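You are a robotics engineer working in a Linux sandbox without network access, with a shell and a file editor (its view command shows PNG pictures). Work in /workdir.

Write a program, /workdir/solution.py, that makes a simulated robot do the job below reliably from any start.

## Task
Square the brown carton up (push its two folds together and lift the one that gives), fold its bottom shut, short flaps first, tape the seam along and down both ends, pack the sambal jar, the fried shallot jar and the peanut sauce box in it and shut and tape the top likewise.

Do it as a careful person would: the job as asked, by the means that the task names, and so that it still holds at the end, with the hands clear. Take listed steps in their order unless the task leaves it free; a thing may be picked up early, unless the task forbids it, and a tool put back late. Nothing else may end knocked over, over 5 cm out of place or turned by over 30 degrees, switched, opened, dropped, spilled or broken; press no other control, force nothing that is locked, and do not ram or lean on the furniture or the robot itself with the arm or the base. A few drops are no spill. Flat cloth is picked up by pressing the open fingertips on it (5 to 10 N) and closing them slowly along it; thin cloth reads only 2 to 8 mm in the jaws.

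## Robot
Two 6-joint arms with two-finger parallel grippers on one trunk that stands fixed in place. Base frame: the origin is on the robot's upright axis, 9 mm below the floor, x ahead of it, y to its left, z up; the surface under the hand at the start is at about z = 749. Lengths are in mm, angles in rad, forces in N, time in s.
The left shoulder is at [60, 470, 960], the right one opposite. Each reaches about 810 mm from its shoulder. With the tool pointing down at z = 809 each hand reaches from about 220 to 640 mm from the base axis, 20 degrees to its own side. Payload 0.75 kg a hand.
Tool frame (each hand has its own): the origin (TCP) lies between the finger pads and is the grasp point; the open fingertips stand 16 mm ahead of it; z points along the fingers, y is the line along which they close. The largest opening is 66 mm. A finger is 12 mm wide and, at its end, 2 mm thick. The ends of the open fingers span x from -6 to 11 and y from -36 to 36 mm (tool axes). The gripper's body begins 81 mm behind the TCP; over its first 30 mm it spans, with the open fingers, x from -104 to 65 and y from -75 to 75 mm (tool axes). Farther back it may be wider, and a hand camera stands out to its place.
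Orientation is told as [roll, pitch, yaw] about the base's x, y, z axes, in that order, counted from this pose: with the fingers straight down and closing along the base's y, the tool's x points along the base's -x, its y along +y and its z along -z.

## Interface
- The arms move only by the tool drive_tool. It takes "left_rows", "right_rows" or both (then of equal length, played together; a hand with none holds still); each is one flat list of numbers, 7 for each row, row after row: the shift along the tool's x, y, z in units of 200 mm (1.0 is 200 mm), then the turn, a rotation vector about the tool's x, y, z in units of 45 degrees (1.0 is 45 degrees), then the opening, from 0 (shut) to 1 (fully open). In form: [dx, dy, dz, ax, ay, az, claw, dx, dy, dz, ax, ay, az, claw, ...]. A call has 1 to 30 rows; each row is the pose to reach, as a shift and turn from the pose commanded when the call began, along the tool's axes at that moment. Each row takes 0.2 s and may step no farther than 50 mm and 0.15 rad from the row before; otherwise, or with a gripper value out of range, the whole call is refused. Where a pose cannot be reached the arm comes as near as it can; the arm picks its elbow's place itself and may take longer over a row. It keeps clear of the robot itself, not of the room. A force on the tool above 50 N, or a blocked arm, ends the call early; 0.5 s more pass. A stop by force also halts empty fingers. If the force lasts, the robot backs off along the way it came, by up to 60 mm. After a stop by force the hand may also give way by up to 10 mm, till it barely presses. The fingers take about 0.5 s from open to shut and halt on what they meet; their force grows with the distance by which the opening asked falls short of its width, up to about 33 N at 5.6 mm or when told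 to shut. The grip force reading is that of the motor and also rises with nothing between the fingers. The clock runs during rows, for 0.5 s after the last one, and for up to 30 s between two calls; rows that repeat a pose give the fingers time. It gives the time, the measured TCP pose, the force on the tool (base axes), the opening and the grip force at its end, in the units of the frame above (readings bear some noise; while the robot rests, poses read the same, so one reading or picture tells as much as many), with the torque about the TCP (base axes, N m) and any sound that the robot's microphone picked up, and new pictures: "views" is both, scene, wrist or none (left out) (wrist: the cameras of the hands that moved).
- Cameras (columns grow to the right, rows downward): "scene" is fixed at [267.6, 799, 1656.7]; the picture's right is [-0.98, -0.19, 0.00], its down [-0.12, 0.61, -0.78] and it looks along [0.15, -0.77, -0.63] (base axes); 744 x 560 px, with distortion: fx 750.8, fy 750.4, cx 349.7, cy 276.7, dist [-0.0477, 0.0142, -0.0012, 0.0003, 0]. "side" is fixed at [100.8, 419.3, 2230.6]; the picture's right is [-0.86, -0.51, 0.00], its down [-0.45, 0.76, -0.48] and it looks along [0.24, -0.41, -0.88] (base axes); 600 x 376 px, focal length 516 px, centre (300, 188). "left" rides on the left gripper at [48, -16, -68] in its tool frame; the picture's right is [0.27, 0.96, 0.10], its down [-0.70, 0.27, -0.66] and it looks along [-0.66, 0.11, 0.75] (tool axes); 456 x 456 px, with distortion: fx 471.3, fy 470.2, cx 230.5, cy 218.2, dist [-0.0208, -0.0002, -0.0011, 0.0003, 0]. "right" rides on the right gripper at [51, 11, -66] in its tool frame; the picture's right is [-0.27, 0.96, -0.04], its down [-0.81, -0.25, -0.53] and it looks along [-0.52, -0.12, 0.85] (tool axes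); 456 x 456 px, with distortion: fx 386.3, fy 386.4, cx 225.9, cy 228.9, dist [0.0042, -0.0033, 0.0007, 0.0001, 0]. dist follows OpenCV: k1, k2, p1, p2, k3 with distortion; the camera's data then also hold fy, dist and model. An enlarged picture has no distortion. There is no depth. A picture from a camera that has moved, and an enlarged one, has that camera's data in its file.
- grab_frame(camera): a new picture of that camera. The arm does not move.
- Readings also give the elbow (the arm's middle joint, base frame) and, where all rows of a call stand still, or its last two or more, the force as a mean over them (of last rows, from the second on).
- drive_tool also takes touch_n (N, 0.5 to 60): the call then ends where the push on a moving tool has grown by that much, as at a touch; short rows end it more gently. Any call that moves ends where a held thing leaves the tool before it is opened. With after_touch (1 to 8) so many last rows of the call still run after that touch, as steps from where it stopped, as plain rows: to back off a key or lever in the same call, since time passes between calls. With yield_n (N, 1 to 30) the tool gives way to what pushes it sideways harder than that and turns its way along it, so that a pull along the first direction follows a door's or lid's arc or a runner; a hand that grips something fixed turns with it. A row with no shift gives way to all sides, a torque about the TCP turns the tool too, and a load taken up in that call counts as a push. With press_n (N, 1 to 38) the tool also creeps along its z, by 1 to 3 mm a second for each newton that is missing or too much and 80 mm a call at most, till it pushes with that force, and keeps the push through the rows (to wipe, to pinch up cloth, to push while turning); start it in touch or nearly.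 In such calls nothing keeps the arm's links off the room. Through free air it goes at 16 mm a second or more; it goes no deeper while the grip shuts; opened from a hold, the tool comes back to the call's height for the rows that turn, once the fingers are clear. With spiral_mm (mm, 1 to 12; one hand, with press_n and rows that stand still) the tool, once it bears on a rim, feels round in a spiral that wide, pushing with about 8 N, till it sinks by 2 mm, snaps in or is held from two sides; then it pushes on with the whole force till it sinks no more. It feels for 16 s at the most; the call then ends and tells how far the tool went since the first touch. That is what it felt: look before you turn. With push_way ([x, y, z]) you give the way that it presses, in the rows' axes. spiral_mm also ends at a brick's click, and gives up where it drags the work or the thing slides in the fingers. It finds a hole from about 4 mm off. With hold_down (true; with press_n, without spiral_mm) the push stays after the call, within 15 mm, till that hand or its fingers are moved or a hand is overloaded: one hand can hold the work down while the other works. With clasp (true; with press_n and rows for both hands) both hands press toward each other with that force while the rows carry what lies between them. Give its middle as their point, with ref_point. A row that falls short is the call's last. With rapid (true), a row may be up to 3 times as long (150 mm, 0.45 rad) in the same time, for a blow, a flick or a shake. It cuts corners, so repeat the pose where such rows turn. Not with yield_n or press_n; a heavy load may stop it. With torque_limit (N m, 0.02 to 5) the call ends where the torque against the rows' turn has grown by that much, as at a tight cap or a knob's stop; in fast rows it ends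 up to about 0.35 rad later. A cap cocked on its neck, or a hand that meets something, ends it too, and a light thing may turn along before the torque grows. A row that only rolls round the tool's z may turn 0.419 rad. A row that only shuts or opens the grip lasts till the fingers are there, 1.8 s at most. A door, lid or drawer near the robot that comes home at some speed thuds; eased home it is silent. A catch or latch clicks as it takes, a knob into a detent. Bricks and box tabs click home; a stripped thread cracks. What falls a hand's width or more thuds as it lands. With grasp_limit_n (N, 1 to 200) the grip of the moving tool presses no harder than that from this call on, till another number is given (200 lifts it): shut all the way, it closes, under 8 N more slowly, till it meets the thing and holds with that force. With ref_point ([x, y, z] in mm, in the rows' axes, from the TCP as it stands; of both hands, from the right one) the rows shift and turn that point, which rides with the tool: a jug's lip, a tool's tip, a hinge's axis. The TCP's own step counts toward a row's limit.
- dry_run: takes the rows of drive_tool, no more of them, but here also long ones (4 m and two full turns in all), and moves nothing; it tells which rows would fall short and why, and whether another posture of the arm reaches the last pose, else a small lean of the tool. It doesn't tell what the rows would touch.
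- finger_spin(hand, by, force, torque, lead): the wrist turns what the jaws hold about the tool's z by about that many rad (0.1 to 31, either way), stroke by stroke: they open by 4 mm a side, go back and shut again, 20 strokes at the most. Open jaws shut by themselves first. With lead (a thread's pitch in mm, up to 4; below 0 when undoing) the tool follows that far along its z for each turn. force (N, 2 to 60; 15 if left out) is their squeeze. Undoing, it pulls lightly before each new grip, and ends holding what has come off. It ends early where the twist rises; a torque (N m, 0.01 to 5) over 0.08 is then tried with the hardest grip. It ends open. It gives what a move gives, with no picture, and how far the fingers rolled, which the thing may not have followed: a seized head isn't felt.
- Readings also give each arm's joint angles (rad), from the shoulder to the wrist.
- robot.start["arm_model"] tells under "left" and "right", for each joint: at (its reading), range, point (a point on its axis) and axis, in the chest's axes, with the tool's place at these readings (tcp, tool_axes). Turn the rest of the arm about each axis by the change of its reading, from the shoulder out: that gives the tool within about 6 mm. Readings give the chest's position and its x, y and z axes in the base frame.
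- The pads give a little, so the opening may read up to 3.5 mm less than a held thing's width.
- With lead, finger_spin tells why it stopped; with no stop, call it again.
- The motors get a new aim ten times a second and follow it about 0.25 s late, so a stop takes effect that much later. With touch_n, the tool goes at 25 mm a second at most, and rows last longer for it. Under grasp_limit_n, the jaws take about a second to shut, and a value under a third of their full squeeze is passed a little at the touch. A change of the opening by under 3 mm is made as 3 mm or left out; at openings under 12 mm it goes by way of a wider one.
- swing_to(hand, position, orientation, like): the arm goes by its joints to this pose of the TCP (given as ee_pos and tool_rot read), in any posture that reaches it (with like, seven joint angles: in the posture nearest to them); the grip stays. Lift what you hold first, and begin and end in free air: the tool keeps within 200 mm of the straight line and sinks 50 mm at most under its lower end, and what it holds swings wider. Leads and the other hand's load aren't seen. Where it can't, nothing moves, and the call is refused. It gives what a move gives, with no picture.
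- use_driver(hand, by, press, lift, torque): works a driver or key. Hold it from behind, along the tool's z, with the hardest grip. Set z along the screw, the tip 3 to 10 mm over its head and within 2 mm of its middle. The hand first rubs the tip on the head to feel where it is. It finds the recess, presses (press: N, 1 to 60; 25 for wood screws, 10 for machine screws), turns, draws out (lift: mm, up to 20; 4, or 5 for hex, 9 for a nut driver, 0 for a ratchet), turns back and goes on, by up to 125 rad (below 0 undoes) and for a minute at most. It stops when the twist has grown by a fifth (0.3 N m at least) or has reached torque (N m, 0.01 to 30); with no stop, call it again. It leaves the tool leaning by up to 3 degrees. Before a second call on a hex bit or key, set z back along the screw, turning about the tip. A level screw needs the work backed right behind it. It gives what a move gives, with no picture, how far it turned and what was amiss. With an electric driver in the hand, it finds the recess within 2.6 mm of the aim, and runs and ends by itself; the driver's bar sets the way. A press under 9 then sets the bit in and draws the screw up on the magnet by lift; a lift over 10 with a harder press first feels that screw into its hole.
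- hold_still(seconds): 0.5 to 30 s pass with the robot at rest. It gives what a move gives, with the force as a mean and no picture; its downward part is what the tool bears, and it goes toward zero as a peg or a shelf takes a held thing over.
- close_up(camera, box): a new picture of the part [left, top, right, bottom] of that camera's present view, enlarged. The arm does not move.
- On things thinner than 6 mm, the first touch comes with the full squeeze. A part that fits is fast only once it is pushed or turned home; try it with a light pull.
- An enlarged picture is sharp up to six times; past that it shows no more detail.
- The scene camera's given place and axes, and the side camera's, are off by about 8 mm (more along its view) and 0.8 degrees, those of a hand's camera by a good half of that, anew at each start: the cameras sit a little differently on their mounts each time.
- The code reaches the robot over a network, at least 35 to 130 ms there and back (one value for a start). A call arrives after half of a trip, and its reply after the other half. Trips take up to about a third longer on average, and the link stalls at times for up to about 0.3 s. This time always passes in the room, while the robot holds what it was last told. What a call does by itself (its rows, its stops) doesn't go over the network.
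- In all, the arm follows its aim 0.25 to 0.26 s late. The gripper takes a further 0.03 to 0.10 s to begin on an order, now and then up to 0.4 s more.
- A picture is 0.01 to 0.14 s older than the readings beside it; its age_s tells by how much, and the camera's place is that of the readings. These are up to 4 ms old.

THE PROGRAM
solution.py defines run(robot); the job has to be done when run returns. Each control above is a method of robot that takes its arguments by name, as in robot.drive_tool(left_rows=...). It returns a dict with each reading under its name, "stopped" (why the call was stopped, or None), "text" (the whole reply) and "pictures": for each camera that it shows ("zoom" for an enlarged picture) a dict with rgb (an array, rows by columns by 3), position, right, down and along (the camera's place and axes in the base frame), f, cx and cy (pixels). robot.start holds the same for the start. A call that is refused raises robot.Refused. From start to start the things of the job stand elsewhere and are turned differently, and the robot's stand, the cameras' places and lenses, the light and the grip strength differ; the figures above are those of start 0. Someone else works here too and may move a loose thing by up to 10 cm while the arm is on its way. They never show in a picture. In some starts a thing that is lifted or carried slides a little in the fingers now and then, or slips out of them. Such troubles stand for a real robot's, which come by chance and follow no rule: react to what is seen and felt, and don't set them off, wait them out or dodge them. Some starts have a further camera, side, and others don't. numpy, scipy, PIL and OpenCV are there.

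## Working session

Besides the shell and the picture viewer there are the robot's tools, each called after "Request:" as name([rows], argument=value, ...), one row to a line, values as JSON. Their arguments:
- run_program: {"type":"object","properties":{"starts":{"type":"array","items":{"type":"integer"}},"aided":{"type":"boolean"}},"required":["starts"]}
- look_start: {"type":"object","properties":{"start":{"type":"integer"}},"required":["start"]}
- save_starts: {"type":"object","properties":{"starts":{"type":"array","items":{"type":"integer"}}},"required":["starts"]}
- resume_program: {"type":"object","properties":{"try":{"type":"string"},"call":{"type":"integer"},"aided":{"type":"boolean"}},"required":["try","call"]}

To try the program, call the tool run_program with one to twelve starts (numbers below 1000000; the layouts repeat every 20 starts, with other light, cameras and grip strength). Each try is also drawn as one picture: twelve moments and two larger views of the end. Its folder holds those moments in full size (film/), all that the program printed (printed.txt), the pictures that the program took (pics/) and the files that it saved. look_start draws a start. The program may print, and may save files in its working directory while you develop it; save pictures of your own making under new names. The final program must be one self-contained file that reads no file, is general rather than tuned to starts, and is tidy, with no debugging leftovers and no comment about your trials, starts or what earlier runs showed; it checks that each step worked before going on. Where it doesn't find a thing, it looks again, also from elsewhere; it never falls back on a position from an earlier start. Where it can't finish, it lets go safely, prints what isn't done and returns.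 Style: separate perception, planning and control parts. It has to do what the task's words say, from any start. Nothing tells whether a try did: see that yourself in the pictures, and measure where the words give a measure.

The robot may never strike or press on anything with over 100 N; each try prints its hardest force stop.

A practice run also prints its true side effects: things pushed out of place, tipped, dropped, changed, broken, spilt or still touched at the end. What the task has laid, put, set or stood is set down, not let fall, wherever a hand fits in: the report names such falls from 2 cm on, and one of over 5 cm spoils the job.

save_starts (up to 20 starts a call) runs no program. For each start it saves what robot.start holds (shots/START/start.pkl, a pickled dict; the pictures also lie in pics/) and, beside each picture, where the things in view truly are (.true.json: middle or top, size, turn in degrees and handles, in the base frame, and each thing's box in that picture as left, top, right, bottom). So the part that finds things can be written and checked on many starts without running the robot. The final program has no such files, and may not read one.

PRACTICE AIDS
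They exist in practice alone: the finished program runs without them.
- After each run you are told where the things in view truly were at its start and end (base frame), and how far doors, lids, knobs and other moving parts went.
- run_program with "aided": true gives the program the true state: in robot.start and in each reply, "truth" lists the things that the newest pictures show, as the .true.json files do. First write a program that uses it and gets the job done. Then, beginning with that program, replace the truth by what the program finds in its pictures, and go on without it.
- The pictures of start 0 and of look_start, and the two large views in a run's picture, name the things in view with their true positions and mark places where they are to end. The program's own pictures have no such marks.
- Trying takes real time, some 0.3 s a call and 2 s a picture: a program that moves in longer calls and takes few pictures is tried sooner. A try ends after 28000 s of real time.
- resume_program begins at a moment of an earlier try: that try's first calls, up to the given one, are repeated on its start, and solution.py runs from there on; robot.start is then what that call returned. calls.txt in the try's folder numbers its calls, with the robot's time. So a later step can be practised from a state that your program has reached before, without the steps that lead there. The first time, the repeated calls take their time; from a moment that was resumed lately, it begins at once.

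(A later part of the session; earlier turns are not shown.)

```bash
cd /workdir && cat src/a_geometry.py src/b_kinematics.py src/c_control.py
```

```text
import itertools
from dataclasses import dataclass, field, replace

import cv2
import numpy as np
from scipy.spatial.transform import Rotation

# ======================================================================================
# Geometry. Lengths are in mm, angles in rad, poses are 4 x 4 matrices in the base frame.
# ======================================================================================

X, Y, UP = np.eye(3)
HANDS = ("left", "right")
OTHER = {"left": "right", "right": "left"}
rad, deg = np.radians, np.degrees


class Trouble(Exception):
    """A step cannot be planned or did not work."""


def vec(*values):
    return np.array(values, float)


def norm(v):
    return np.linalg.norm(v, axis=-1)


def unit(v):
    v = np.asarray(v, float)
    return v / np.maximum(norm(v), 1e-12)[..., None]


def wrap(angle, period=2 * np.pi):
    return (angle + period / 2) % period - period / 2


def heading(v):
    return np.arctan2(v[1], v[0])


def along(yaw):
    return vec(np.cos(yaw), np.sin(yaw), 0)


def level(v):
    return np.asarray(v, float) * [1, 1, 0]


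def expm(rotvec):
    return cv2.Rodrigues(np.asarray(rotvec, float))[0]


def logm(R):
    return Rotation.from_matrix(R).as_rotvec()


def frame(R=np.eye(3), p=(0, 0, 0)):
    T = np.eye(4)
    T[:3, :3], T[:3, 3] = R, p
    return T


def shift(*p):
    return frame(p=np.ravel(p))


def spin(axis, angle):
    """Turn about coordinate axis 0, 1 or 2; an array of angles gives an array of poses."""
    T = np.zeros(np.shape(angle) + (4, 4))
    i, j = (axis + 1) % 3, (axis + 2) % 3
    T[..., axis, axis] = T[..., 3, 3] = 1
    T[..., i, i] = T[..., j, j] = np.cos(angle)
    T[..., j, i] = np.sin(angle)
    T[..., i, j] = -T[..., j, i]
    return T


def planar(x, y, z, yaw):
    return shift(x, y, z) @ spin(2, yaw)


def nudge(v):
    """Pose from three shifts and a rotation vector."""
    return frame(expm(v[3:6]), v[:3])


def about(point, rotvec):
    R = expm(rotvec)
    return frame(R, point - R @ point)


def inv(T):
    return frame(T[:3, :3].T, -T[:3, :3].T @ T[:3, 3])


def apply(T, points):
    return np.asarray(points, float) @ T[:3, :3].T + T[:3, 3]


def gap(A, B):
    """Distance and angle between two poses."""
    cos = (np.einsum("...ij,...ij", A[..., :3, :3], B[..., :3, :3]) - 1) / 2
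    return norm(A[..., :3, 3] - B[..., :3, 3]), np.arccos(np.clip(cos, -1, 1))


def blend(A, B, t):
    R = A[:3, :3] @ expm(t * logm(A[:3, :3].T @ B[:3, :3]))
    return frame(R, (1 - t) * A[:3, 3] + t * B[:3, 3])


def aim(z, x=None, y=None):
    """Axes with this z, and with x or y as near as can be to the direction given."""
    z = unit(z)
    x = unit(np.cross(y, z) if x is None else x - z * (x @ z))
    return np.c_[x, np.cross(z, x), z]


def lean(toward, angle):
    """The direction straight down, swung by an angle toward a level direction."""
    return unit(level(toward)) * np.sin(angle) - UP * np.cos(angle)


CORNERS = np.array(list(itertools.product((-1., 1.), repeat=3)))


@dataclass
class Box:
    pose: np.ndarray
    half: np.ndarray

    @classmethod
    def spanning(cls, low, high, pose=np.eye(4)):
        low, high = np.asarray(low, float), np.asarray(high, float)
        return cls(pose @ shift((low + high) / 2), np.abs(high - low) / 2)

    def corners(self):
        return apply(self.pose, CORNERS * self.half)

    def distance(self, points):
        out = np.abs((points - self.pose[:3, 3]) @ self.pose[:3, :3]) - self.half
        return norm(np.maximum(out, 0)) + np.minimum(out.max(-1), 0)


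def beads(a, b, count):
    """A row of spheres (x, y, z, radius) from one to another."""
    return np.linspace(a, b, count)


# ======================================================================================
# Kinematics
# ======================================================================================

TOOL_DOWN = np.diag([-1., 1., -1.])
FINGERTIP = 16.
OPENING = 66.


def tips_at(point, R):
    """Tool pose that puts the point between the fingertips at a place."""
    return frame(R, point - FINGERTIP * R[:, 2])


class Arm:
    """One arm's geometry: as its motors tell it, and as it truly is once calibrated."""

    UPPER = vec(60, 0, 300)
    FORE, HAND = 300., 200.
    # Expected size of each error: joint zeros, base shift and turn, camera mount shift and
    # turn, link lengths, link skews.
    ERROR_SCALE = np.r_[.04, .012, .012, .08, .04, .06, 3, 3, 3, .008, .008, .004,
                        4, 4, 4, .008, .008, .001, 1, 1, .003, .003, .005, .003]
    # Lag of each joint behind its command in degrees: friction, its growth for each N m of
    # load, and the sag for each N m.
    FRICTION = rad([.28, .19, .44, .17, .14, .27])
    LOAD_FRICTION = rad([0, .072, 0, 0, 0, 0])
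    SAG = rad([0, .155, .16, .61, .5, 3.])
    STIFFNESS = vec(56, 300, 260, 80, 60, 18)      # N m for each rad

    def __init__(self, hand, start):
        model = start["arm_model"][hand]
        self.hand = hand
        self.shoulder = vec(*start["chest position"]) + model["point"][1]
        self.sign = vec(-1, 1, 1, -1, 1, -1) if hand == "left" else np.ones(6)
        self.low, self.high = np.delete(model["range"], 2, 0).T
        self.camera_place = apply(inv(self.read_pose(start)), start["pictures"][hand]["position"])
        self.set_error(np.zeros(len(self.ERROR_SCALE)))
        self.ideal = self.fixed

    def set_error(self, e):
        self.error = e
        self.mount = nudge(e[12:18])
        self.fixed = [shift(self.shoulder) @ nudge(e[6:12]),
                      spin(0, e[20]),
                      shift(self.UPPER + e[18] * UP) @ spin(0, e[21]) @ spin(1, -np.pi / 2),
                      spin(2, e[22]) @ shift(self.FORE + e[19], 0, 0),
                      spin(2, e[23]),
                      shift(self.HAND, 0, 0) @ spin(1, np.pi / 2)]

    def read_pose(self, reading):
        R = Rotation.from_euler("xyz", reading[self.hand + "_tool_rot"]).as_matrix()
        return frame(R @ TOOL_DOWN, reading[self.hand + "_ee_pos"])

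    def read_joints(self, reading):
        return self.ideal_joints(self.read_pose(reading), np.delete(reading[self.hand + "_joint angles"], 2) * self.sign)

    def ideal_joints(self, read_pose, rough):
        """Joint readings refined by the pose reading, which bears less noise."""
        fine = self._joints(shift(-self.shoulder) @ read_pose, rough)
        return fine if fine is not None and np.abs(fine - rough).max() < .012 else rough

    def links(self, q, ideal=False):
        """Frames of the six links, the tool's last, for one set of joint readings or many."""
        q = np.asarray(q) + (0 if ideal else self.error[:6])
        T, frames = np.eye(4), []
        for i, (fixed, axis) in enumerate(zip(self.ideal if ideal else self.fixed, (2, 1, 1, 0, 1, 2))):
            T = T @ fixed @ spin(axis, q[..., i])
            frames.append(T)
        return frames

    def tool(self, q, ideal=False):
        return self.links(q, ideal)[-1]

    def _joints(self, T, near):
        wrist = T[:3, 3] - self.HAND * T[:3, 2]
        out, upper = np.hypot(*wrist[:2]), norm(self.UPPER)
        cos = (wrist @ wrist - upper ** 2 - self.FORE ** 2) / (2 * upper * self.FORE)
        if abs(cos) > 1:
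            return None
        bend, crank = np.arccos(cos), np.arctan2(self.UPPER[0], self.UPPER[2])
        slope = np.arctan2(out, wrist[2]) - np.arctan2(self.FORE * np.sin(bend), upper + self.FORE * cos)
        M = (spin(2, heading(wrist)) @ spin(1, slope + bend - np.pi / 2))[:3, :3].T @ T[:3, :3]
        q = vec(heading(wrist), slope - crank, bend + crank, np.arctan2(M[1, 2], -M[2, 2]),
                np.arccos(np.clip(M[0, 2], -1, 1)), np.arctan2(M[0, 1], -M[0, 0]))
        if near is None:
            return q
        return near + min(wrap(q - near), wrap(self.flipped(q) - near), key=lambda d: np.abs(d).sum())

    def joints(self, T, near=None):
        """Joint readings at which the tool truly has this pose, or None."""
        zero, wish, base = self.error[:6], T, inv(self.fixed[0])
        for _ in range(2):
            q = self._joints(base @ wish, None if near is None else near + zero)
            if q is None:
                return None
            near = q - zero
            wish = T @ inv(self.tool(near)) @ wish
        return near if self.leeway(near) > 0 else None

    def postures(self, T):
        """The joint readings for a pose with the wrist bent either way, as far as they can be reached."""
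        q = self._joints(inv(self.fixed[0]) @ T, None)
        if q is None:
            return []
        found = (self.joints(T, wrap(near - self.error[:6])) for near in (q, self.flipped(q)))
        return [q for q in found if q is not None]

    @staticmethod
    def flipped(q):
        return q * [1, 1, 1, 1, -1, 1] + [0, 0, 0, np.pi, 0, np.pi]

    def leeway(self, q):
        """How far (rad) a posture is from the joints' ends, a stretched arm and a straight wrist."""
        ends = np.minimum(q - self.low, self.high - q).min(-1) - .02
        return np.minimum(ends, np.minimum(q[..., 2] - .36, np.abs(q[..., 4]) - .1))

    def unfolded(self, q):
        """Whether the hand stays well away from its own arm's base and upper arm."""
        frames = self.links(q)
        hand = frames[5][..., :3, 3] - 60 * frames[5][..., :3, 2]
        column = [self.shoulder - 90 * UP, self.shoulder, (self.shoulder + frames[2][..., :3, 3]) / 2]
        return np.min([norm(hand - point) for point in column], 0) > 175

    def follow(self, q, poses, step=8.):
        """Joint path from a posture along straight lines through these poses, or None."""
        path, here = [q], self.tool(q)
        for there in poses:
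            distance, angle = gap(here, there)
            count = int(max(distance, angle * 150) / step) + 1
            for i in range(1, count + 1):
                q = self.joints(blend(here, there, i / count), path[-1])
                if q is None or np.abs(q - path[-1]).max() > .2 + step / 40:
                    return None
                path.append(q)
            here = there

    def levers(self, q, point):
        """How far (m) a point of the tool goes along the base's axes for each rad of each joint."""
        frames = self.links(q)
        place = apply(frames[5], point)
        return np.array([np.cross(T[:3, axis], place - T[:3, 3]) for T, axis in zip(frames, (2, 1, 1, 0, 1, 2))]) / 1000

    def weight_torque(self, q, load=(0., (0, 0, 0))):
        """Torque (N m) that the arm's weight and a load (kg, place on the tool) put on each joint."""
        frames = self.links(q)
        parts = [(1, .8, .65 * self.UPPER), (2, .8, (self.FORE / 2, 0, 0)), (5, .85, (0, 0, -110)), (5, *load)]
        torque = np.zeros(6)
        for link, mass, place in parts:
            place = apply(frames[link], place)
            for i, axis in enumerate((2, 1, 1, 0, 1, 2)[:link + 1]):
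                lever, pivot = place - frames[i][:3, 3], frames[i][:3, axis]
                torque[i] += 9.81e-3 * mass * (lever[0] * pivot[1] - lever[1] * pivot[0])
        return torque

    def parts(self, opening):
        """The arm's convex parts, each as its link and its spheres."""
        parts = [(1, beads((0, 0, 0, 55), (0, 0, 300, 40), 7)),
                 (2, beads((-30, 0, 0, 55), (50, 0, 0, 52), 3)),
                 (2, beads((80, 0, 0, 32), (300, 0, 0, 30), 9)),
                 (4, beads((25, 0, 5, 28), (60, 0, 12, 31), 3)),
                 (5, beads((-12, 0, -140, 30), (-12, 0, -115, 30), 2)),
                 (5, np.r_[beads((-50, 0, -125, 14), (-62, 0, -125, 14), 2),
                           *[beads((-78, y, -122, 19), (-98, y, -113, 18), 2) for y in (-11, 11)]]),
                 (5, np.r_[*[beads((x, -64, -86, 14), (x, 64, -86, 14), 11) for x in (-8, 8)]]),
                 (5, beads((22, 0, -88, 10), (*(self.camera_place + [3, 0, -11]), 15), 3))]
        for side in (-1, 1):
            y = side * opening / 2
            parts.append((5, np.r_[*[np.r_[beads((4 * e, y + 1.5 * side, 14, 2), (13 * e, y + 14 * side, -36, 9), 9),
                                           beads((18 * e, y + 16 * side, -50, 10), (10 * e, y + 16 * side, -66, 10), 2)]
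                                     for e in (-1, 1)]]))
        return parts

    def spheres(self, q, opening, held=None):
        """Centres (for each posture) and radii of spheres that cover the arm and what it holds."""
        frames = self.links(np.atleast_2d(q))
        parts = self.parts(opening) + ([] if held is None else [(5, held)])
        centres = [s[:, :3] @ frames[link][:, :3, :3].transpose(0, 2, 1) + frames[link][:, None, :3, 3]
                   for link, s in parts]
        return np.concatenate(centres, 1), np.concatenate([s[:, 3] for _, s in parts])


# ======================================================================================
# Control
# ======================================================================================

class Stopped(Trouble):
    """The robot ended a move by itself."""


@dataclass
class Drive:
    """What one arm has been told."""
    goal: np.ndarray                 # the joint readings wished for
    sent: np.ndarray                 # the pose last commanded
    claw: float = 1.
    way: np.ndarray = field(default_factory=lambda: np.zeros(6))     # each joint's last direction
    trim: np.ndarray = field(default_factory=lambda: np.zeros(6))    # learned from its lag
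    push: np.ndarray = field(default_factory=lambda: np.zeros(3))    # force, in N
    point: tuple = (0, 0, FINGERTIP)                                 # where on the tool it acts
    load: tuple = (0., (0, 0, 0))
    held: np.ndarray = None          # spheres that cover what it holds, in the tool's frame


class Rig:
    """Drives both arms along joint paths, making up for their friction and sag."""

    ROW_TIME, MAX_ROWS = .2, 30

    def __init__(self, robot):
        self.robot = robot
        self.reading = robot.start
        self.arms = {h: Arm(h, robot.start) for h in HANDS}
        self.drives = {h: Drive(self.joints(h), self.arms[h].read_pose(self.reading), self.opening(h) / OPENING)
                       for h in HANDS}

    def joints(self, hand):
        return self.arms[hand].read_joints(self.reading)

    def tool(self, hand):
        return self.arms[hand].tool(self.joints(hand))

    def tips(self, hand):
        return apply(self.tool(hand), FINGERTIP * UP)

    def goal(self, hand):
        return self.arms[hand].tool(self.drives[hand].goal)

    def opening(self, hand):
        return float(np.clip(self.reading[hand + "_opening"], 0, OPENING))

    def wait(self, seconds):
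        self.reading = self.robot.hold_still(seconds=seconds)

    def _command(self, hand, q):
        """The pose to command so that the joints come to read q."""
        arm, drive = self.arms[hand], self.drives[hand]
        step = q - drive.goal
        drive.way = np.clip(drive.way + step / .002, -1, 1)
        drive.trim = drive.trim * np.exp(-np.abs(step).max() / .6)
        drive.goal = q
        torque = arm.weight_torque(q, drive.load)
        ahead = drive.way * (arm.FRICTION + arm.LOAD_FRICTION * np.abs(torque)) - arm.SAG * torque + drive.trim
        if drive.push.any():
            ahead += arm.levers(q, drive.point) @ drive.push / arm.STIFFNESS
        return arm.tool(np.clip(q + ahead, arm.low + .003, arm.high - .003), ideal=True)

    def _send(self, rows, **options):
        """Play rows of (pose, claw) for each hand, splitting steps and calls that are too long."""
        played = {h: [(self.drives[h].sent, None)] for h in rows}
        for row in zip(*rows.values()):
            last = [played[h][-1][0] for h in rows]
            parts = 1 + int(max(max(np.divide(gap(a, b), (48, .145))) for a, (b, _) in zip(last, row)))
            for hand, a, (b, claw) in zip(rows, last, row):
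                played[hand] += [(blend(a, b, (i + 1) / parts), claw) for i in range(parts)]
        count = len(next(iter(played.values()))) - 1
        for chunk in np.array_split(np.arange(1, count + 1), -(-count // self.MAX_ROWS)):
            arguments = {}
            for hand in rows:
                back, flat = inv(self.drives[hand].sent), []
                for pose, claw in (played[hand][i] for i in chunk):
                    step = back @ pose
                    flat += [*(step[:3, 3] / 200), *(logm(step[:3, :3]) / rad(45)), claw]
                    self.drives[hand].sent, self.drives[hand].claw = pose, claw
                arguments[hand + "_rows"] = [float(v) for v in flat]
            self.reading = self.robot.drive_tool(**arguments, **options)
            short = [line for line in self.reading["text"].splitlines() if "out of reach" in line]
            if self.reading["stopped"] or short:
                for hand in rows:
                    self.restart(hand, known=bool(self.reading["stopped"]))
                raise Stopped(self.reading["stopped"] or short[0])

    def restart(self, hand, known=False):
        """Go on from where an arm has come to rest; unless its commanded pose is known to be that, command it anew."""
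        arm, drive = self.arms[hand], self.drives[hand]
        drive.goal, drive.sent = self.joints(hand), arm.read_pose(self.reading)
        drive.way, drive.trim, drive.push = np.zeros(6), np.zeros(6), np.zeros(3)
        if not known:
            drive.sent = self._command(hand, drive.goal)
            try:
                self.reading = self.robot.swing_to(
                    hand=hand, position=drive.sent[:3, 3].tolist(), like=self.reading[hand + "_joint angles"],
                    orientation=Rotation.from_matrix(drive.sent[:3, :3] @ TOOL_DOWN).as_euler("xyz").tolist())
            except self.robot.Refused:
                pass

    def play(self, paths, speed=150., push=None, opening=None, **options):
        """Move along joint paths (of equal length if both hands move), starting and ending gently.

        On the way, the force with which a hand pushes changes to the one given for it in push,
        and the fingers go to the opening, if one is given.
        """
        effort = 0
        for hand, path in paths.items():
            poses = self.arms[hand].tool(path)
            distance, angle = gap(poses[:-1], poses[1:])
            turn = np.maximum(angle, .6 * np.abs(np.diff(path, axis=0)).max(1))
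            effort = np.maximum(effort, np.maximum(distance / speed, turn / min(.65, speed / 180)))
        clock = np.r_[0, np.cumsum(effort + 1e-6)]
        forces = {h: (self.drives[h].push, (push or {}).get(h, self.drives[h].push)) for h in paths}
        count = int(np.ceil(max(clock[-1] / self.ROW_TIME, *(norm(b - a) / 4 for a, b in forces.values())))) + 2
        pace = np.minimum(np.minimum(np.arange(1, count + 1), np.arange(count, 0, -1)), 3)
        times = np.cumsum(pace) / pace.sum() * clock[-1]
        rows = {h: [] for h in paths}
        for hand, path in paths.items():
            samples = np.array([np.interp(times, clock, column) for column in np.transpose(path)]).T
            drive = self.drives[hand]
            claws = np.interp(times, clock[[0, -1]], (drive.claw, drive.claw if opening is None else opening / OPENING))
            for q, drive.push, claw in zip(samples, np.linspace(*forces[hand], count + 1)[1:], claws):
                rows[hand].append((self._command(hand, q), claw))
        self._send(rows, **options)

    def lines(self, ways):
        """Joint paths of equal length that take each hand straight through its poses."""
        legs = {h: [self.drives[h].goal[None]] for h in ways}
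        for poses in zip(*ways.values(), strict=True):
            found = [self.arms[h].follow(legs[h][-1][-1], [pose]) for h, pose in zip(ways, poses)]
            for hand, path in zip(ways, found):
                if path is None:
                    raise Trouble(f"a way of the {hand} hand is out of its reach")
            share = np.linspace(0, 1, max(map(len, found)))[1:]
            for hand, path in zip(ways, found):
                legs[hand].append(np.array([np.interp(share, np.linspace(0, 1, len(path)), c) for c in path.T]).T)
        return {h: np.concatenate(leg) for h, leg in legs.items()}

    def move(self, ways, speed=100., settle=False, **options):
        """Take each hand straight to a pose, or through a list of poses."""
        self.play(self.lines({h: w if isinstance(w, list) else [w] for h, w in ways.items()}), speed, **options)
        if settle:
            self.settle(*ways)

    def move_by(self, hand, step, speed=100., **options):
        self.move({hand: shift(step) @ self.goal(hand)}, speed, **options)

    def press(self, forces):
        """Change the force with which hands push, where they are."""
        self.play({h: np.array([self.drives[h].goal] * 2) for h in forces}, push=forces)

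    def settle(self, *hands, within=1.2):
        """In free air, work off what the joints still lag."""
        for _ in range(4):
            rows = {}
            for hand in hands:
                drive = self.drives[hand]
                distance, angle = gap(self.tool(hand), self.goal(hand))
                if max(distance, 150 * angle) > within:
                    lag = drive.goal - self.joints(hand)
                    off = np.abs(lag) > .0012
                    drive.trim = np.clip(drive.trim + .85 * lag * off, -.05, .05)
                    drive.way = np.where(off, np.sign(lag), drive.way)
                    rows[hand] = [(self._command(hand, drive.goal), drive.claw)] * 2
            if not rows:
                return
            self._send(rows)

    def grip(self, hand, opening, force=200, rows=6):
        """Set the fingers to an opening (mm), or shut them with a force; gives the opening reached."""
        self._send({hand: [(self.drives[hand].sent, opening / OPENING)] * rows}, grasp_limit_n=force)
        return self.opening(hand)
```

```bash
cd /workdir && cat src/d_vision.py src/e_calib.py src/g_route.py
```

```text
# ======================================================================================
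# Perception: pictures, edges and model fitting
# ======================================================================================

COLOUR_AXES = np.array([[.33, .33, .33], [1.2, -1.2, 0], [.6, .6, -1.2]], np.float32)


def camera_pose(picture):
    U, _, V = np.linalg.svd(np.c_[picture["right"], picture["down"], picture["along"]])
    return frame(U @ V, picture["position"])


def sample(image, pixels, mode=cv2.INTER_LINEAR):
    """An image's values at pixels given in an array of any shape; zero outside it."""
    flat = np.asarray(pixels, np.float32).reshape(-1, 2)
    grid = np.resize(flat, (len(flat) // 1024 + 1, 1024, 2))
    values = cv2.remap(image, grid, None, mode).reshape((-1,) + image.shape[2:])
    return values[:len(flat)].reshape(np.shape(pixels)[:-1] + image.shape[2:])


class View:
    """A picture with its camera's lens and pose, and a mask of what the robot leaves clear."""

    def __init__(self, picture, camera, joints=None):
        self.camera, self.joints = camera, joints
        self.rgb = np.ascontiguousarray(picture["rgb"])
        self.focal = vec(picture["f"], picture.get("fy", picture["f"]))
        self.centre = vec(picture["cx"], picture["cy"]) - .5
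        self.dist = np.array(picture.get("dist", np.zeros(5)), float)
        self.told = self.pose = camera_pose(picture)
        self.colour = cv2.GaussianBlur(self.rgb.astype(np.float32) @ COLOUR_AXES.T, (0, 0), .6)
        self.set_clear(np.ones(self.rgb.shape[:2], np.uint8))

    def set_clear(self, clear):
        self.room = cv2.distanceTransform(np.pad(clear, 1), cv2.DIST_L2, 3)[1:-1, 1:-1].copy()

    @property
    def eye(self):
        return self.pose[:3, 3]

    def depth(self, points):
        return (points - self.eye) @ self.pose[:3, 2]

    def pixel_size(self, points):
        return np.maximum(self.depth(points), 1) / self.focal[0]

    def project(self, points):
        d = (points - self.eye) @ self.pose[:3, :3]
        x, y = np.moveaxis(d[..., :2] / np.maximum(d[..., 2:], 1), -1, 0)
        k1, k2, p1, p2, _ = self.dist
        r = x * x + y * y
        near, grow = r < 1, 1 + k1 * np.minimum(r, 1) + k2 * np.minimum(r, 1) ** 2
        return self.centre + self.focal * np.stack([x * grow + near * (2 * p1 * x * y + p2 * (r + 2 * x * x)),
                                                    y * grow + near * (2 * p2 * x * y + p1 * (r + 2 * y * y))], -1)

    def rays(self, pixels):
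        flat = (np.reshape(pixels, (-1, 1, 2)) - self.centre) / self.focal
        flat = cv2.undistortPoints(flat, np.eye(3), self.dist).reshape(-1, 2)
        return unit(np.c_[flat, np.ones(len(flat))] @ self.pose[:3, :3].T).reshape(np.shape(pixels)[:-1] + (3,))

    def on_level(self, pixels, z):
        rays = self.rays(pixels)
        return self.eye + rays * (z - self.eye[2]) / np.minimum(rays[..., 2:], -1e-3)

    def shows(self, points, margin=2.):
        return (sample(self.room, self.project(points)) > margin) & (self.depth(points) > 20)

    def outline(self, points, tangents):
        """Pixels of edge points, and unit normals of the edges there."""
        pixels = self.project(points)
        return pixels, unit(self.project(points + tangents) - pixels)[..., ::-1] * [1, -1]

    def cover(self, mask, centres, radii):
        """Blank in a mask the hull of some spheres."""
        front = self.depth(centres) > 12
        if front.any():
            ring = np.array([self.pose[:3, :3] @ along(a) for a in np.arange(8) * np.pi / 4])
            pixels = self.project(centres[front, None] + radii[front, None, None] * ring).reshape(-1, 2)
            cv2.fillConvexPoly(mask, cv2.convexHull(np.clip(pixels, -8000, 8000).astype(np.int32)), 0)


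class Cameras:
    """Takes pictures and gives them their calibrated poses."""

    def __init__(self, rig, start):
        self.rig = rig
        pictures = start["pictures"]
        self.wide = {name: View(pictures[name], name) for name in ("scene", "side") if name in pictures}
        self.fix = {name: np.zeros(6) for name in self.wide}
        self.lens = {h: View(pictures[h], h) for h in HANDS}
        self.on_tool = {h: inv(rig.arms[h].read_pose(start)) @ self.lens[h].told for h in HANDS}

    def mount(self, hand):
        told, error = self.on_tool[hand], self.rig.arms[hand].mount
        return frame(error[:3, :3] @ told[:3, :3], told[:3, 3] + error[:3, 3])

    def place(self, view):
        """Set a view's pose by the calibration as it stands."""
        if view.camera in HANDS:
            view.pose = self.rig.arms[view.camera].tool(view.joints) @ self.mount(view.camera)
        else:
            view.pose = view.told @ nudge(self.fix[view.camera])
        return view

    def _view(self, picture, camera, margin):
        view = View(picture, camera)
        if camera in HANDS:
            view.joints = self.rig.arms[camera].ideal_joints(view.told @ inv(self.on_tool[camera]),
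                                                             self.rig.joints(camera))
        return self.mask_robot(self.place(view), margin)

    def mask_robot(self, view, margin=2.):
        clear = np.ones(view.rgb.shape[:2], np.uint8)
        for hand, arm in self.rig.arms.items():
            frames = arm.links(self.rig.joints(hand))
            parts = arm.parts(self.rig.opening(hand))
            for link, spheres in parts[-2:] if hand == view.camera else parts:
                view.cover(clear, apply(frames[link], spheres[:, :3]), spheres[:, 3] + margin)
        view.set_clear(clear)
        return view

    def take(self, camera, margin=2.):
        return self._view(self.rig.robot.grab_frame(camera=camera)["pictures"][camera], camera, margin)

    def enlarge(self, camera, point, radius):
        """An enlarged picture of a fixed camera round a point."""
        wide = self.place(self.wide[camera])
        size = vec(*wide.rgb.shape[1::-1])
        half = size / size[1] * np.clip(radius / wide.pixel_size(point), size[1] / 12, size[1] / 2)
        middle = np.clip(wide.project(point), half, size - half)
        box = [int(v) for v in (*(middle - half), *(middle + half))]
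        return self._view(self.rig.robot.close_up(camera=camera, box=box)["pictures"]["zoom"], camera, 3.)


def solve(residuals, start, scale, softness, mean=None, rounds=2, trust=.5):
    """Robust least squares with a prior (mean, scale) on the unknowns; gives them and their spread."""
    mean = start if mean is None else mean
    z, eye = (start - mean) / scale, np.eye(len(start))
    for _ in range(rounds):
        r = residuals(mean + z * scale)
        J = np.array([(residuals(mean + (z + 1e-3 * e) * scale) - r) / 1e-3 for e in eye]).T
        step = 0 * z
        for _ in range(12):
            weight = trust / (1 + ((r + J @ step) / softness) ** 2)
            H = J.T @ (J * weight[:, None]) + eye
            step = np.linalg.solve(H, -J.T @ (weight * r) - z)
        z = z + step
    residuals(mean + z * scale)
    return mean + z * scale, np.sqrt(np.diag(np.linalg.inv(H))) * scale


class Edges:
    """The picture's edges that lie nearest to a model's edge points, within a reach (pixels).

    With innermost, the first strong edge from the model's inside outward is taken instead.
    """

    def __init__(self, view, points, tangents, reach, visible=True, innermost=False, weakest=2.5):
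        self.view = view
        pixels, normals = view.outline(points, tangents)
        self.shown = view.shows(points, reach + 1) & visible
        pixels, normals = pixels[self.shown], normals[self.shown]
        offsets = np.arange(-reach - 1, reach + 1.01, .5)
        across = pixels[:, None] + offsets[:, None] * normals[:, None]
        profile = np.mean([sample(view.colour, across + t * normals[:, None, ::-1] * [1, -1], cv2.INTER_CUBIC)
                           for t in (-3, -1.5, 0, 1.5, 3)], 0)
        slope = norm(profile[:, 2:] - profile[:, :-2])
        before, here, after, offsets = slope[:, :-2], slope[:, 1:-1], slope[:, 2:], offsets[2:-2]
        floor = np.maximum(weakest, (.4 if innermost else .15) * here.max(1, keepdims=True))
        peak = (here >= before) & (here > after) & (here > floor)
        best = (peak if innermost else peak * np.sqrt(here) * np.exp(-2 * (offsets / reach) ** 2)).argmax(1)
        a, b, c = (v[np.arange(len(best)), best] for v in (before, here, after))
        offset = offsets[best] + .25 * (a - c) / np.minimum(a - 2 * b + c, -1e-6)
        found = peak.any(1)
        self.index = np.flatnonzero(self.shown)[found]
        self.normals = normals[found]
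        self.pixels = (pixels + normals * offset[:, None])[found]

    def misses(self, points):
        return ((self.view.project(points[self.index]) - self.pixels) * self.normals).sum(1)

    def hits(self, points, within=1.):
        return int((np.abs(self.misses(points)) < within).sum())


class Plan:
    """A level grid of square cells, into which views are redrawn as seen from above."""

    def __init__(self, middle, half, cell):
        self.cell = cell
        xs, ys = (np.arange(-h, h, cell) for h in half)
        self.points = np.stack(np.broadcast_arrays(xs[None], ys[:, None], 0.), -1) + middle

    def draw(self, view, image):
        return sample(image, view.project(self.points))

    def edge_field(self, view, blur):
        """Edge directions (as doubled angles, of length up to one) in the cells."""
        soften = np.clip(.4 * self.cell / view.pixel_size(self.points.mean((0, 1))), .5, 4)
        colour = np.log(view.rgb.astype(np.float32) + 25) @ COLOUR_AXES.T
        colour = self.draw(view, cv2.GaussianBlur(colour, (0, 0), soften))
        turned = ((cv2.Sobel(colour, -1, 1, 0) + 1j * cv2.Sobel(colour, -1, 0, 1)) ** 2).sum(2) / 16
        size = np.abs(turned) + 1e-9
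        shown = cv2.erode(view.shows(self.points).astype(np.uint8), np.ones((3, 3)))
        turned = turned / size * np.clip((np.sqrt(size) - .02) / .08, 0, 1) * shown
        return cv2.GaussianBlur(np.dstack([turned.real, turned.imag]).astype(np.float32), (0, 0), blur / self.cell)

    def match(self, image, pattern, yaws, scales=(1.,)):
        """Best (score, pose, scale) of a pattern: a function of yaw that gives points and their weights."""
        best = (-np.inf, None, None)
        for yaw, scale in itertools.product(yaws, scales):
            points, weights = pattern(yaw)
            cells = np.round(points[:, :2] * scale / self.cell).astype(int)
            half = np.abs(cells).max(0)
            kernel = np.zeros((2 * half[1] + 1, 2 * half[0] + 1, image.shape[2]), np.float32)
            np.add.at(kernel, (cells[:, 1] + half[1], cells[:, 0] + half[0]), weights)
            score = sum(cv2.filter2D(image[..., c], -1, kernel[..., c], borderType=cv2.BORDER_CONSTANT)
                        for c in range(image.shape[2]))
            row, column = np.unravel_index(score.argmax(), score.shape)
            if score[row, column] / len(points) > best[0]:
                best = (score[row, column] / len(points), planar(*self.points[row, column], yaw), scale)
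        return best


def segments(lines, spacing):
    """Points and tangents along straight lines."""
    points, tangents = [], []
    for a, b in np.asarray(lines, float):
        count = max(1, int(norm(b - a) / spacing))
        points.append(a + (b - a) * ((np.arange(count) + .5) / count)[:, None])
        tangents.append(np.tile(unit(b - a), (count, 1)))
    return np.concatenate(points), np.concatenate(tangents)


def edge_pattern(points, tangents):
    def pattern(yaw):
        doubled = 2 * (np.arctan2(tangents[:, 1], tangents[:, 0]) + yaw + np.pi / 2)
        return apply(spin(2, yaw), points), np.c_[np.cos(doubled), np.sin(doubled)]
    return pattern


# ======================================================================================
# Perception: the flat carton, and calibration of arms and cameras on it
# ======================================================================================

class Blank:
    """The flat carton's upper outline. Its frame lies on the table under its middle, with x
    from the short panel's fold to the long panel's."""

    TOP, HALF = 12., vec(170.5, 119.3)

    def __init__(self):
        def short(x, y):
            return x, y, 7.2 + .035 * (x + 170)

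        def long(x, y):
            return x, y, self.TOP

        lines = [(short(-170.3, -42), short(-170.3, 42)), (long(170.5, 46), long(170.5, -46))]
        for corners in ([short(-167.2, 46), short(-167.2, 115.3), short(-32.8, 115.3), short(-32.8, 48)],
                        [long(-27.3, 50), long(-27.3, 119.3), long(167.2, 119.3), long(167.2, 50)]):
            mirrored = [(x, -y, z) for x, y, z in corners[::-1]]
            lines += [*itertools.pairwise(corners), *itertools.pairwise(mirrored)]
        self.points, self.tangents = segments(lines, 6)

    def edges(self, view, pose, reach):
        return Edges(view, apply(pose, self.points), self.tangents @ pose[:3, :3].T, reach, innermost=True)

    def agreement(self, view, pose):
        """How many outline points lie on edges of a view, and what share of those shown."""
        edges = self.edges(view, pose, 2.5)
        hits = edges.hits(apply(pose, self.points))
        return hits, hits / max(1, edges.shown.sum())

    def search(self, view, middle, half, yaws, scales, blur):
        """Pixels of the outline's best match in a view, with the pose that it has there."""
        plan = Plan(middle + self.TOP * UP, half, 4.)
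        _, pose, scale = plan.match(plan.edge_field(view, blur), edge_pattern(self.points, self.tangents), yaws, scales)
        pose = shift(-self.TOP * UP) @ pose
        return view.project(apply(pose, self.points * [scale, scale, 1])), pose

    def sight(self, view, pose, doubt):
        """Shift and turn a view until the carton at this pose lies on its edges; tells whether it does."""
        told, points, error = view.pose, apply(pose, self.points), np.zeros(6)

        def moved(v):
            view.pose = told @ nudge(v)
            return view

        for span, blur in ((12, 6), (4, 3.5)):
            pixels, _ = self.search(view, pose[:3, 3], (340, 340), heading(pose[:, 0]) + rad(np.linspace(-span, span, 9)),
                                    (.94, .97, 1., 1.03, 1.06), blur)
            error, _ = solve(lambda v: (moved(v).project(points) - pixels).ravel(), error, doubt, 30,
                             mean=np.zeros(6), rounds=3, trust=.005)
        for reach in (10, 7, 5, 3):
            edges = self.edges(view, pose, reach)
            error, _ = solve(lambda v: moved(v) and edges.misses(points), error, doubt, reach / 6, mean=np.zeros(6))
        hits, share = self.agreement(view, pose)
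        return hits > 70 and share > .6 and np.abs(error / doubt).max() < 4.5


BLANK = Blank()
FIXED_DOUBT = vec(8, 8, 14, .014, .014, .014)
HAND_DOUBT = vec(10, 10, 10, .06, .06, .06)


def find_blank(view, table):
    """Rough pose of the flat carton anywhere before the robot, or None."""
    told = view.pose
    _, pose = BLANK.search(view, vec(450, -150, table), (420, 640), rad(np.arange(0, 360, 3)), (1.,), 5)
    seen = BLANK.sight(view, pose, HAND_DOUBT)
    view.pose = told
    return pose if seen else None


def calibrate(cameras, views, pose, pose_doubt=vec(25, 25, 15, .05)):
    """Fit the errors of both arms and of the fixed cameras, and the flat carton's pose, to views of it.

    Gives that pose and the views that agree with the result.
    """
    arms, fixed = cameras.rig.arms, list(cameras.fix)
    scales = [pose_doubt, *[Arm.ERROR_SCALE] * 2, *[FIXED_DOUBT] * len(fixed)]
    scale, cuts = np.concatenate(scales), np.cumsum([len(s) for s in scales])[:-1]

    def adopt(unknowns):
        change, *errors = np.split(unknowns, cuts)
        for hand, error in zip(HANDS, errors):
            arms[hand].set_error(error)
        cameras.fix.update(zip(fixed, errors[2:]))
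        return pose @ planar(*change)

    def fit(unknowns, found, softness):
        def misses(v):
            points = apply(adopt(v), BLANK.points)
            return np.concatenate([cameras.place(e.view) and e.misses(points) for e in found])
        return solve(misses, unknowns, scale, softness, mean=0 * scale)[0]

    unknowns, good = 0 * scale, []
    for _ in range(3):
        now = adopt(unknowns)
        good = [v for v in views if cameras.place(v) in good or BLANK.sight(v, now, HAND_DOUBT)]
        if not good:
            break
        found = [BLANK.edges(v, now, 3) for v in good]
        for softness in (20, 3, .7):
            unknowns = fit(unknowns, found, softness)
        good = [v for v in views if BLANK.agreement(cameras.place(v), adopt(unknowns))[1] > .5]
        if len(good) == len(views):
            break
    if good:
        unknowns = fit(unknowns, [BLANK.edges(v, adopt(unknowns), 2.5) for v in good], .4)
    return adopt(unknowns), good


# ======================================================================================
# Planning: clearance and routes through free air
# ======================================================================================

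ROOM = [Box.spanning((-400, -700, 0), (182, 700, 838)),          # the robot's own trunk
        Box.spanning((-900, -2000, 0), (-130, 2000, 3000)),
        Box.spanning((-900, -2000, 1480), (2000, 2000, 3000)),
        Box.spanning((-900, -2000, 0), (2000, -870, 3000)),
        Box.spanning((-900, 870, 0), (2000, 2000, 3000))]


class Space:
    """What one arm has to keep clear of: boxes, and the other arm in a posture."""

    ARM_GAP = 15.

    def __init__(self, rig, hand, boxes, other=None, opening=None, held=None):
        self.arm, drive, rest = rig.arms[hand], rig.drives[hand], rig.drives[OTHER[hand]]
        self.boxes = ROOM + list(boxes)
        self.opening = rig.opening(hand) if opening is None else opening
        self.held = drive.held if held is None else held
        centres, radii = rig.arms[OTHER[hand]].spheres(rest.goal if other is None else other,
                                                       rig.opening(OTHER[hand]), rest.held)
        self.other = centres[0], radii + self.ARM_GAP

    def clearances(self, postures):
        """For each posture, how far each of the arm's spheres is from anything."""
        centres, radii = self.arm.spheres(postures, self.opening, self.held)
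        others, sizes = self.other
        square = (centres ** 2).sum(-1)[..., None] - 2 * centres @ others.T + (others ** 2).sum(-1)
        nearest = (np.sqrt(np.maximum(square, 0)) - sizes).min(-1)
        for box in self.boxes:
            nearest = np.minimum(nearest, box.distance(centres))
        return nearest - radii

    def clearance(self, postures):
        return self.clearances(postures).min()

    def rate(self, poses, room=20.):
        """How well the arm can go through some poses (up to 1; below 0, not at all), and in which posture it begins.

        The rating falls near the joints' ends and with less room than this round the arm.
        """
        best = (-np.inf, None)
        for q in self.arm.postures(poses[0]):
            path = self.arm.follow(q, poses[1:], 30.)
            if path is not None and self.arm.unfolded(path).all():
                ease = min(self.arm.leeway(path).min() / .3, self.clearance(path) / room, 1)
                if ease * (1 if q[4] > 0 else .7) > best[0]:
                    best = (ease * (1 if q[4] > 0 else .7), q)
        return best

    def route(self, start, goal, margin=25.):
        """A joint path that keeps the margin, or near its ends as much as they have themselves."""
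        ends = np.array([start, goal])
        at_ends = self.clearances(ends)
        places = self.arm.spheres(ends, self.opening, self.held)[0]
        weights = vec(600, 600, 450, 250, 300, 150) + (0 if self.held is None else 100)

        def line(a, b):
            return np.linspace(a, b, int(norm((b - a) * weights) / 22) + 2)

        def free(a, b):
            path = line(a, b)
            for postures in (path[4::8], path):
                if len(postures):
                    centres = self.arm.spheres(postures, self.opening, self.held)[0]
                    need = np.minimum(*(c - 1.5 + .2 * norm(centres - p) for c, p in zip(at_ends, places)))
                    if (self.clearances(postures) < np.minimum(need, margin)).any():
                        return False
                    if not self.arm.unfolded(postures).all():
                        return False
            return True

        corners = [start, goal] if free(start, goal) else self._search(start, goal, free, weights)
        return np.concatenate([line(a, b) for a, b in itertools.pairwise(corners)])

    def _search(self, start, goal, free, weights):
        """Corners of a free path, from two random trees grown toward each other."""
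        random = np.random.default_rng(0)
        spread = vec(.5, .7, .7, .8, .7, .6)
        low = np.maximum(np.minimum(start, goal) - spread, np.maximum(self.arm.low + .05, [-9, -9, .4, -9, -9, -9]))
        high = np.minimum(np.maximum(start, goal) + spread, self.arm.high - .05)
        low[4] = max(low[4], min(.25, start[4], goal[4]))
        trees = [[[start]], [[goal]]]
        for tree in trees:
            pose = self.arm.tool(tree[0][0])
            for away, distance in itertools.product((UP, -pose[:3, 2]), (50, 120)):
                q = self.arm.joints(shift(distance * away) @ pose, tree[0][0])
                if q is not None and free(tree[0][0], q):
                    tree.append(tree[0] + [q])

        def nearest(tree, q):
            return min(tree, key=lambda branch: norm((branch[-1] - q) * weights))

        for turn in range(2500):
            target = random.uniform(low, high)
            branch = nearest(trees[turn % 2], target)
            q = branch[-1] + (target - branch[-1]) * min(1, random.uniform(40, 300) / norm((target - branch[-1]) * weights))
            if not free(branch[-1], q):
                continue
            trees[turn % 2].append(branch + [q])
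            meeting = nearest(trees[1 - turn % 2], q)
            if free(q, meeting[-1]):
                corners = (branch + [q] + meeting[::-1])[::-1 if turn % 2 else 1]
                for _ in range(50):
                    (i, a), (j, b) = (divmod(t, 1) for t in np.sort(random.uniform(0, len(corners) - 1, 2)))
                    i, j = int(i), int(j)
                    a, b = (corners[k] + t * (corners[k + 1] - corners[k]) for k, t in ((i, a), (j, b)))
                    if i < j and free(a, b):
                        corners = corners[:i + 1] + [a, b] + corners[j + 1:]
                return corners
        raise Trouble(f"the {self.arm.hand} arm finds no free way")


def viewpoints(cameras, space, target, distances, count, seed=0, steepest=-.6):
    """Random free postures in which a hand's camera looks at a point from above."""
    random, arm, found = np.random.default_rng(seed), space.arm, []
    back = inv(cameras.mount(arm.hand))
    for _ in range(60 * count):
        ray = unit(random.normal(size=3))
        if ray[2] > steepest:
            continue
        camera = frame(aim(ray, x=random.normal(size=3)), target - random.uniform(*distances) * ray)
        q = arm.joints(camera @ spin(0, -.1) @ back)
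        if q is not None and arm.leeway(q) > .12 and abs(q[3]) < 1.7 and abs(q[5]) < 2.2 \
                and arm.unfolded(q) and space.clearance(q) > 45:
            found.append(q)
            if len(found) == count:
                break
    return np.reshape(found, (-1, 6))


def most_varied(postures, count, first):
    """Some postures that differ most from each other, in an order that keeps the ways short."""
    weights = vec(1.5, 1.5, 1.5, 1, 1.5, .7)
    chosen = list(postures[:1])
    while len(chosen) < min(count, len(postures)):
        chosen.append(max(postures, key=lambda q: norm((np.array(chosen) - q) * weights).min()))
    tour = [first]
    while chosen:
        tour.append(chosen.pop(int(np.argmin(norm(np.array(chosen) - tour[-1])))))
    return tour[1:]
```

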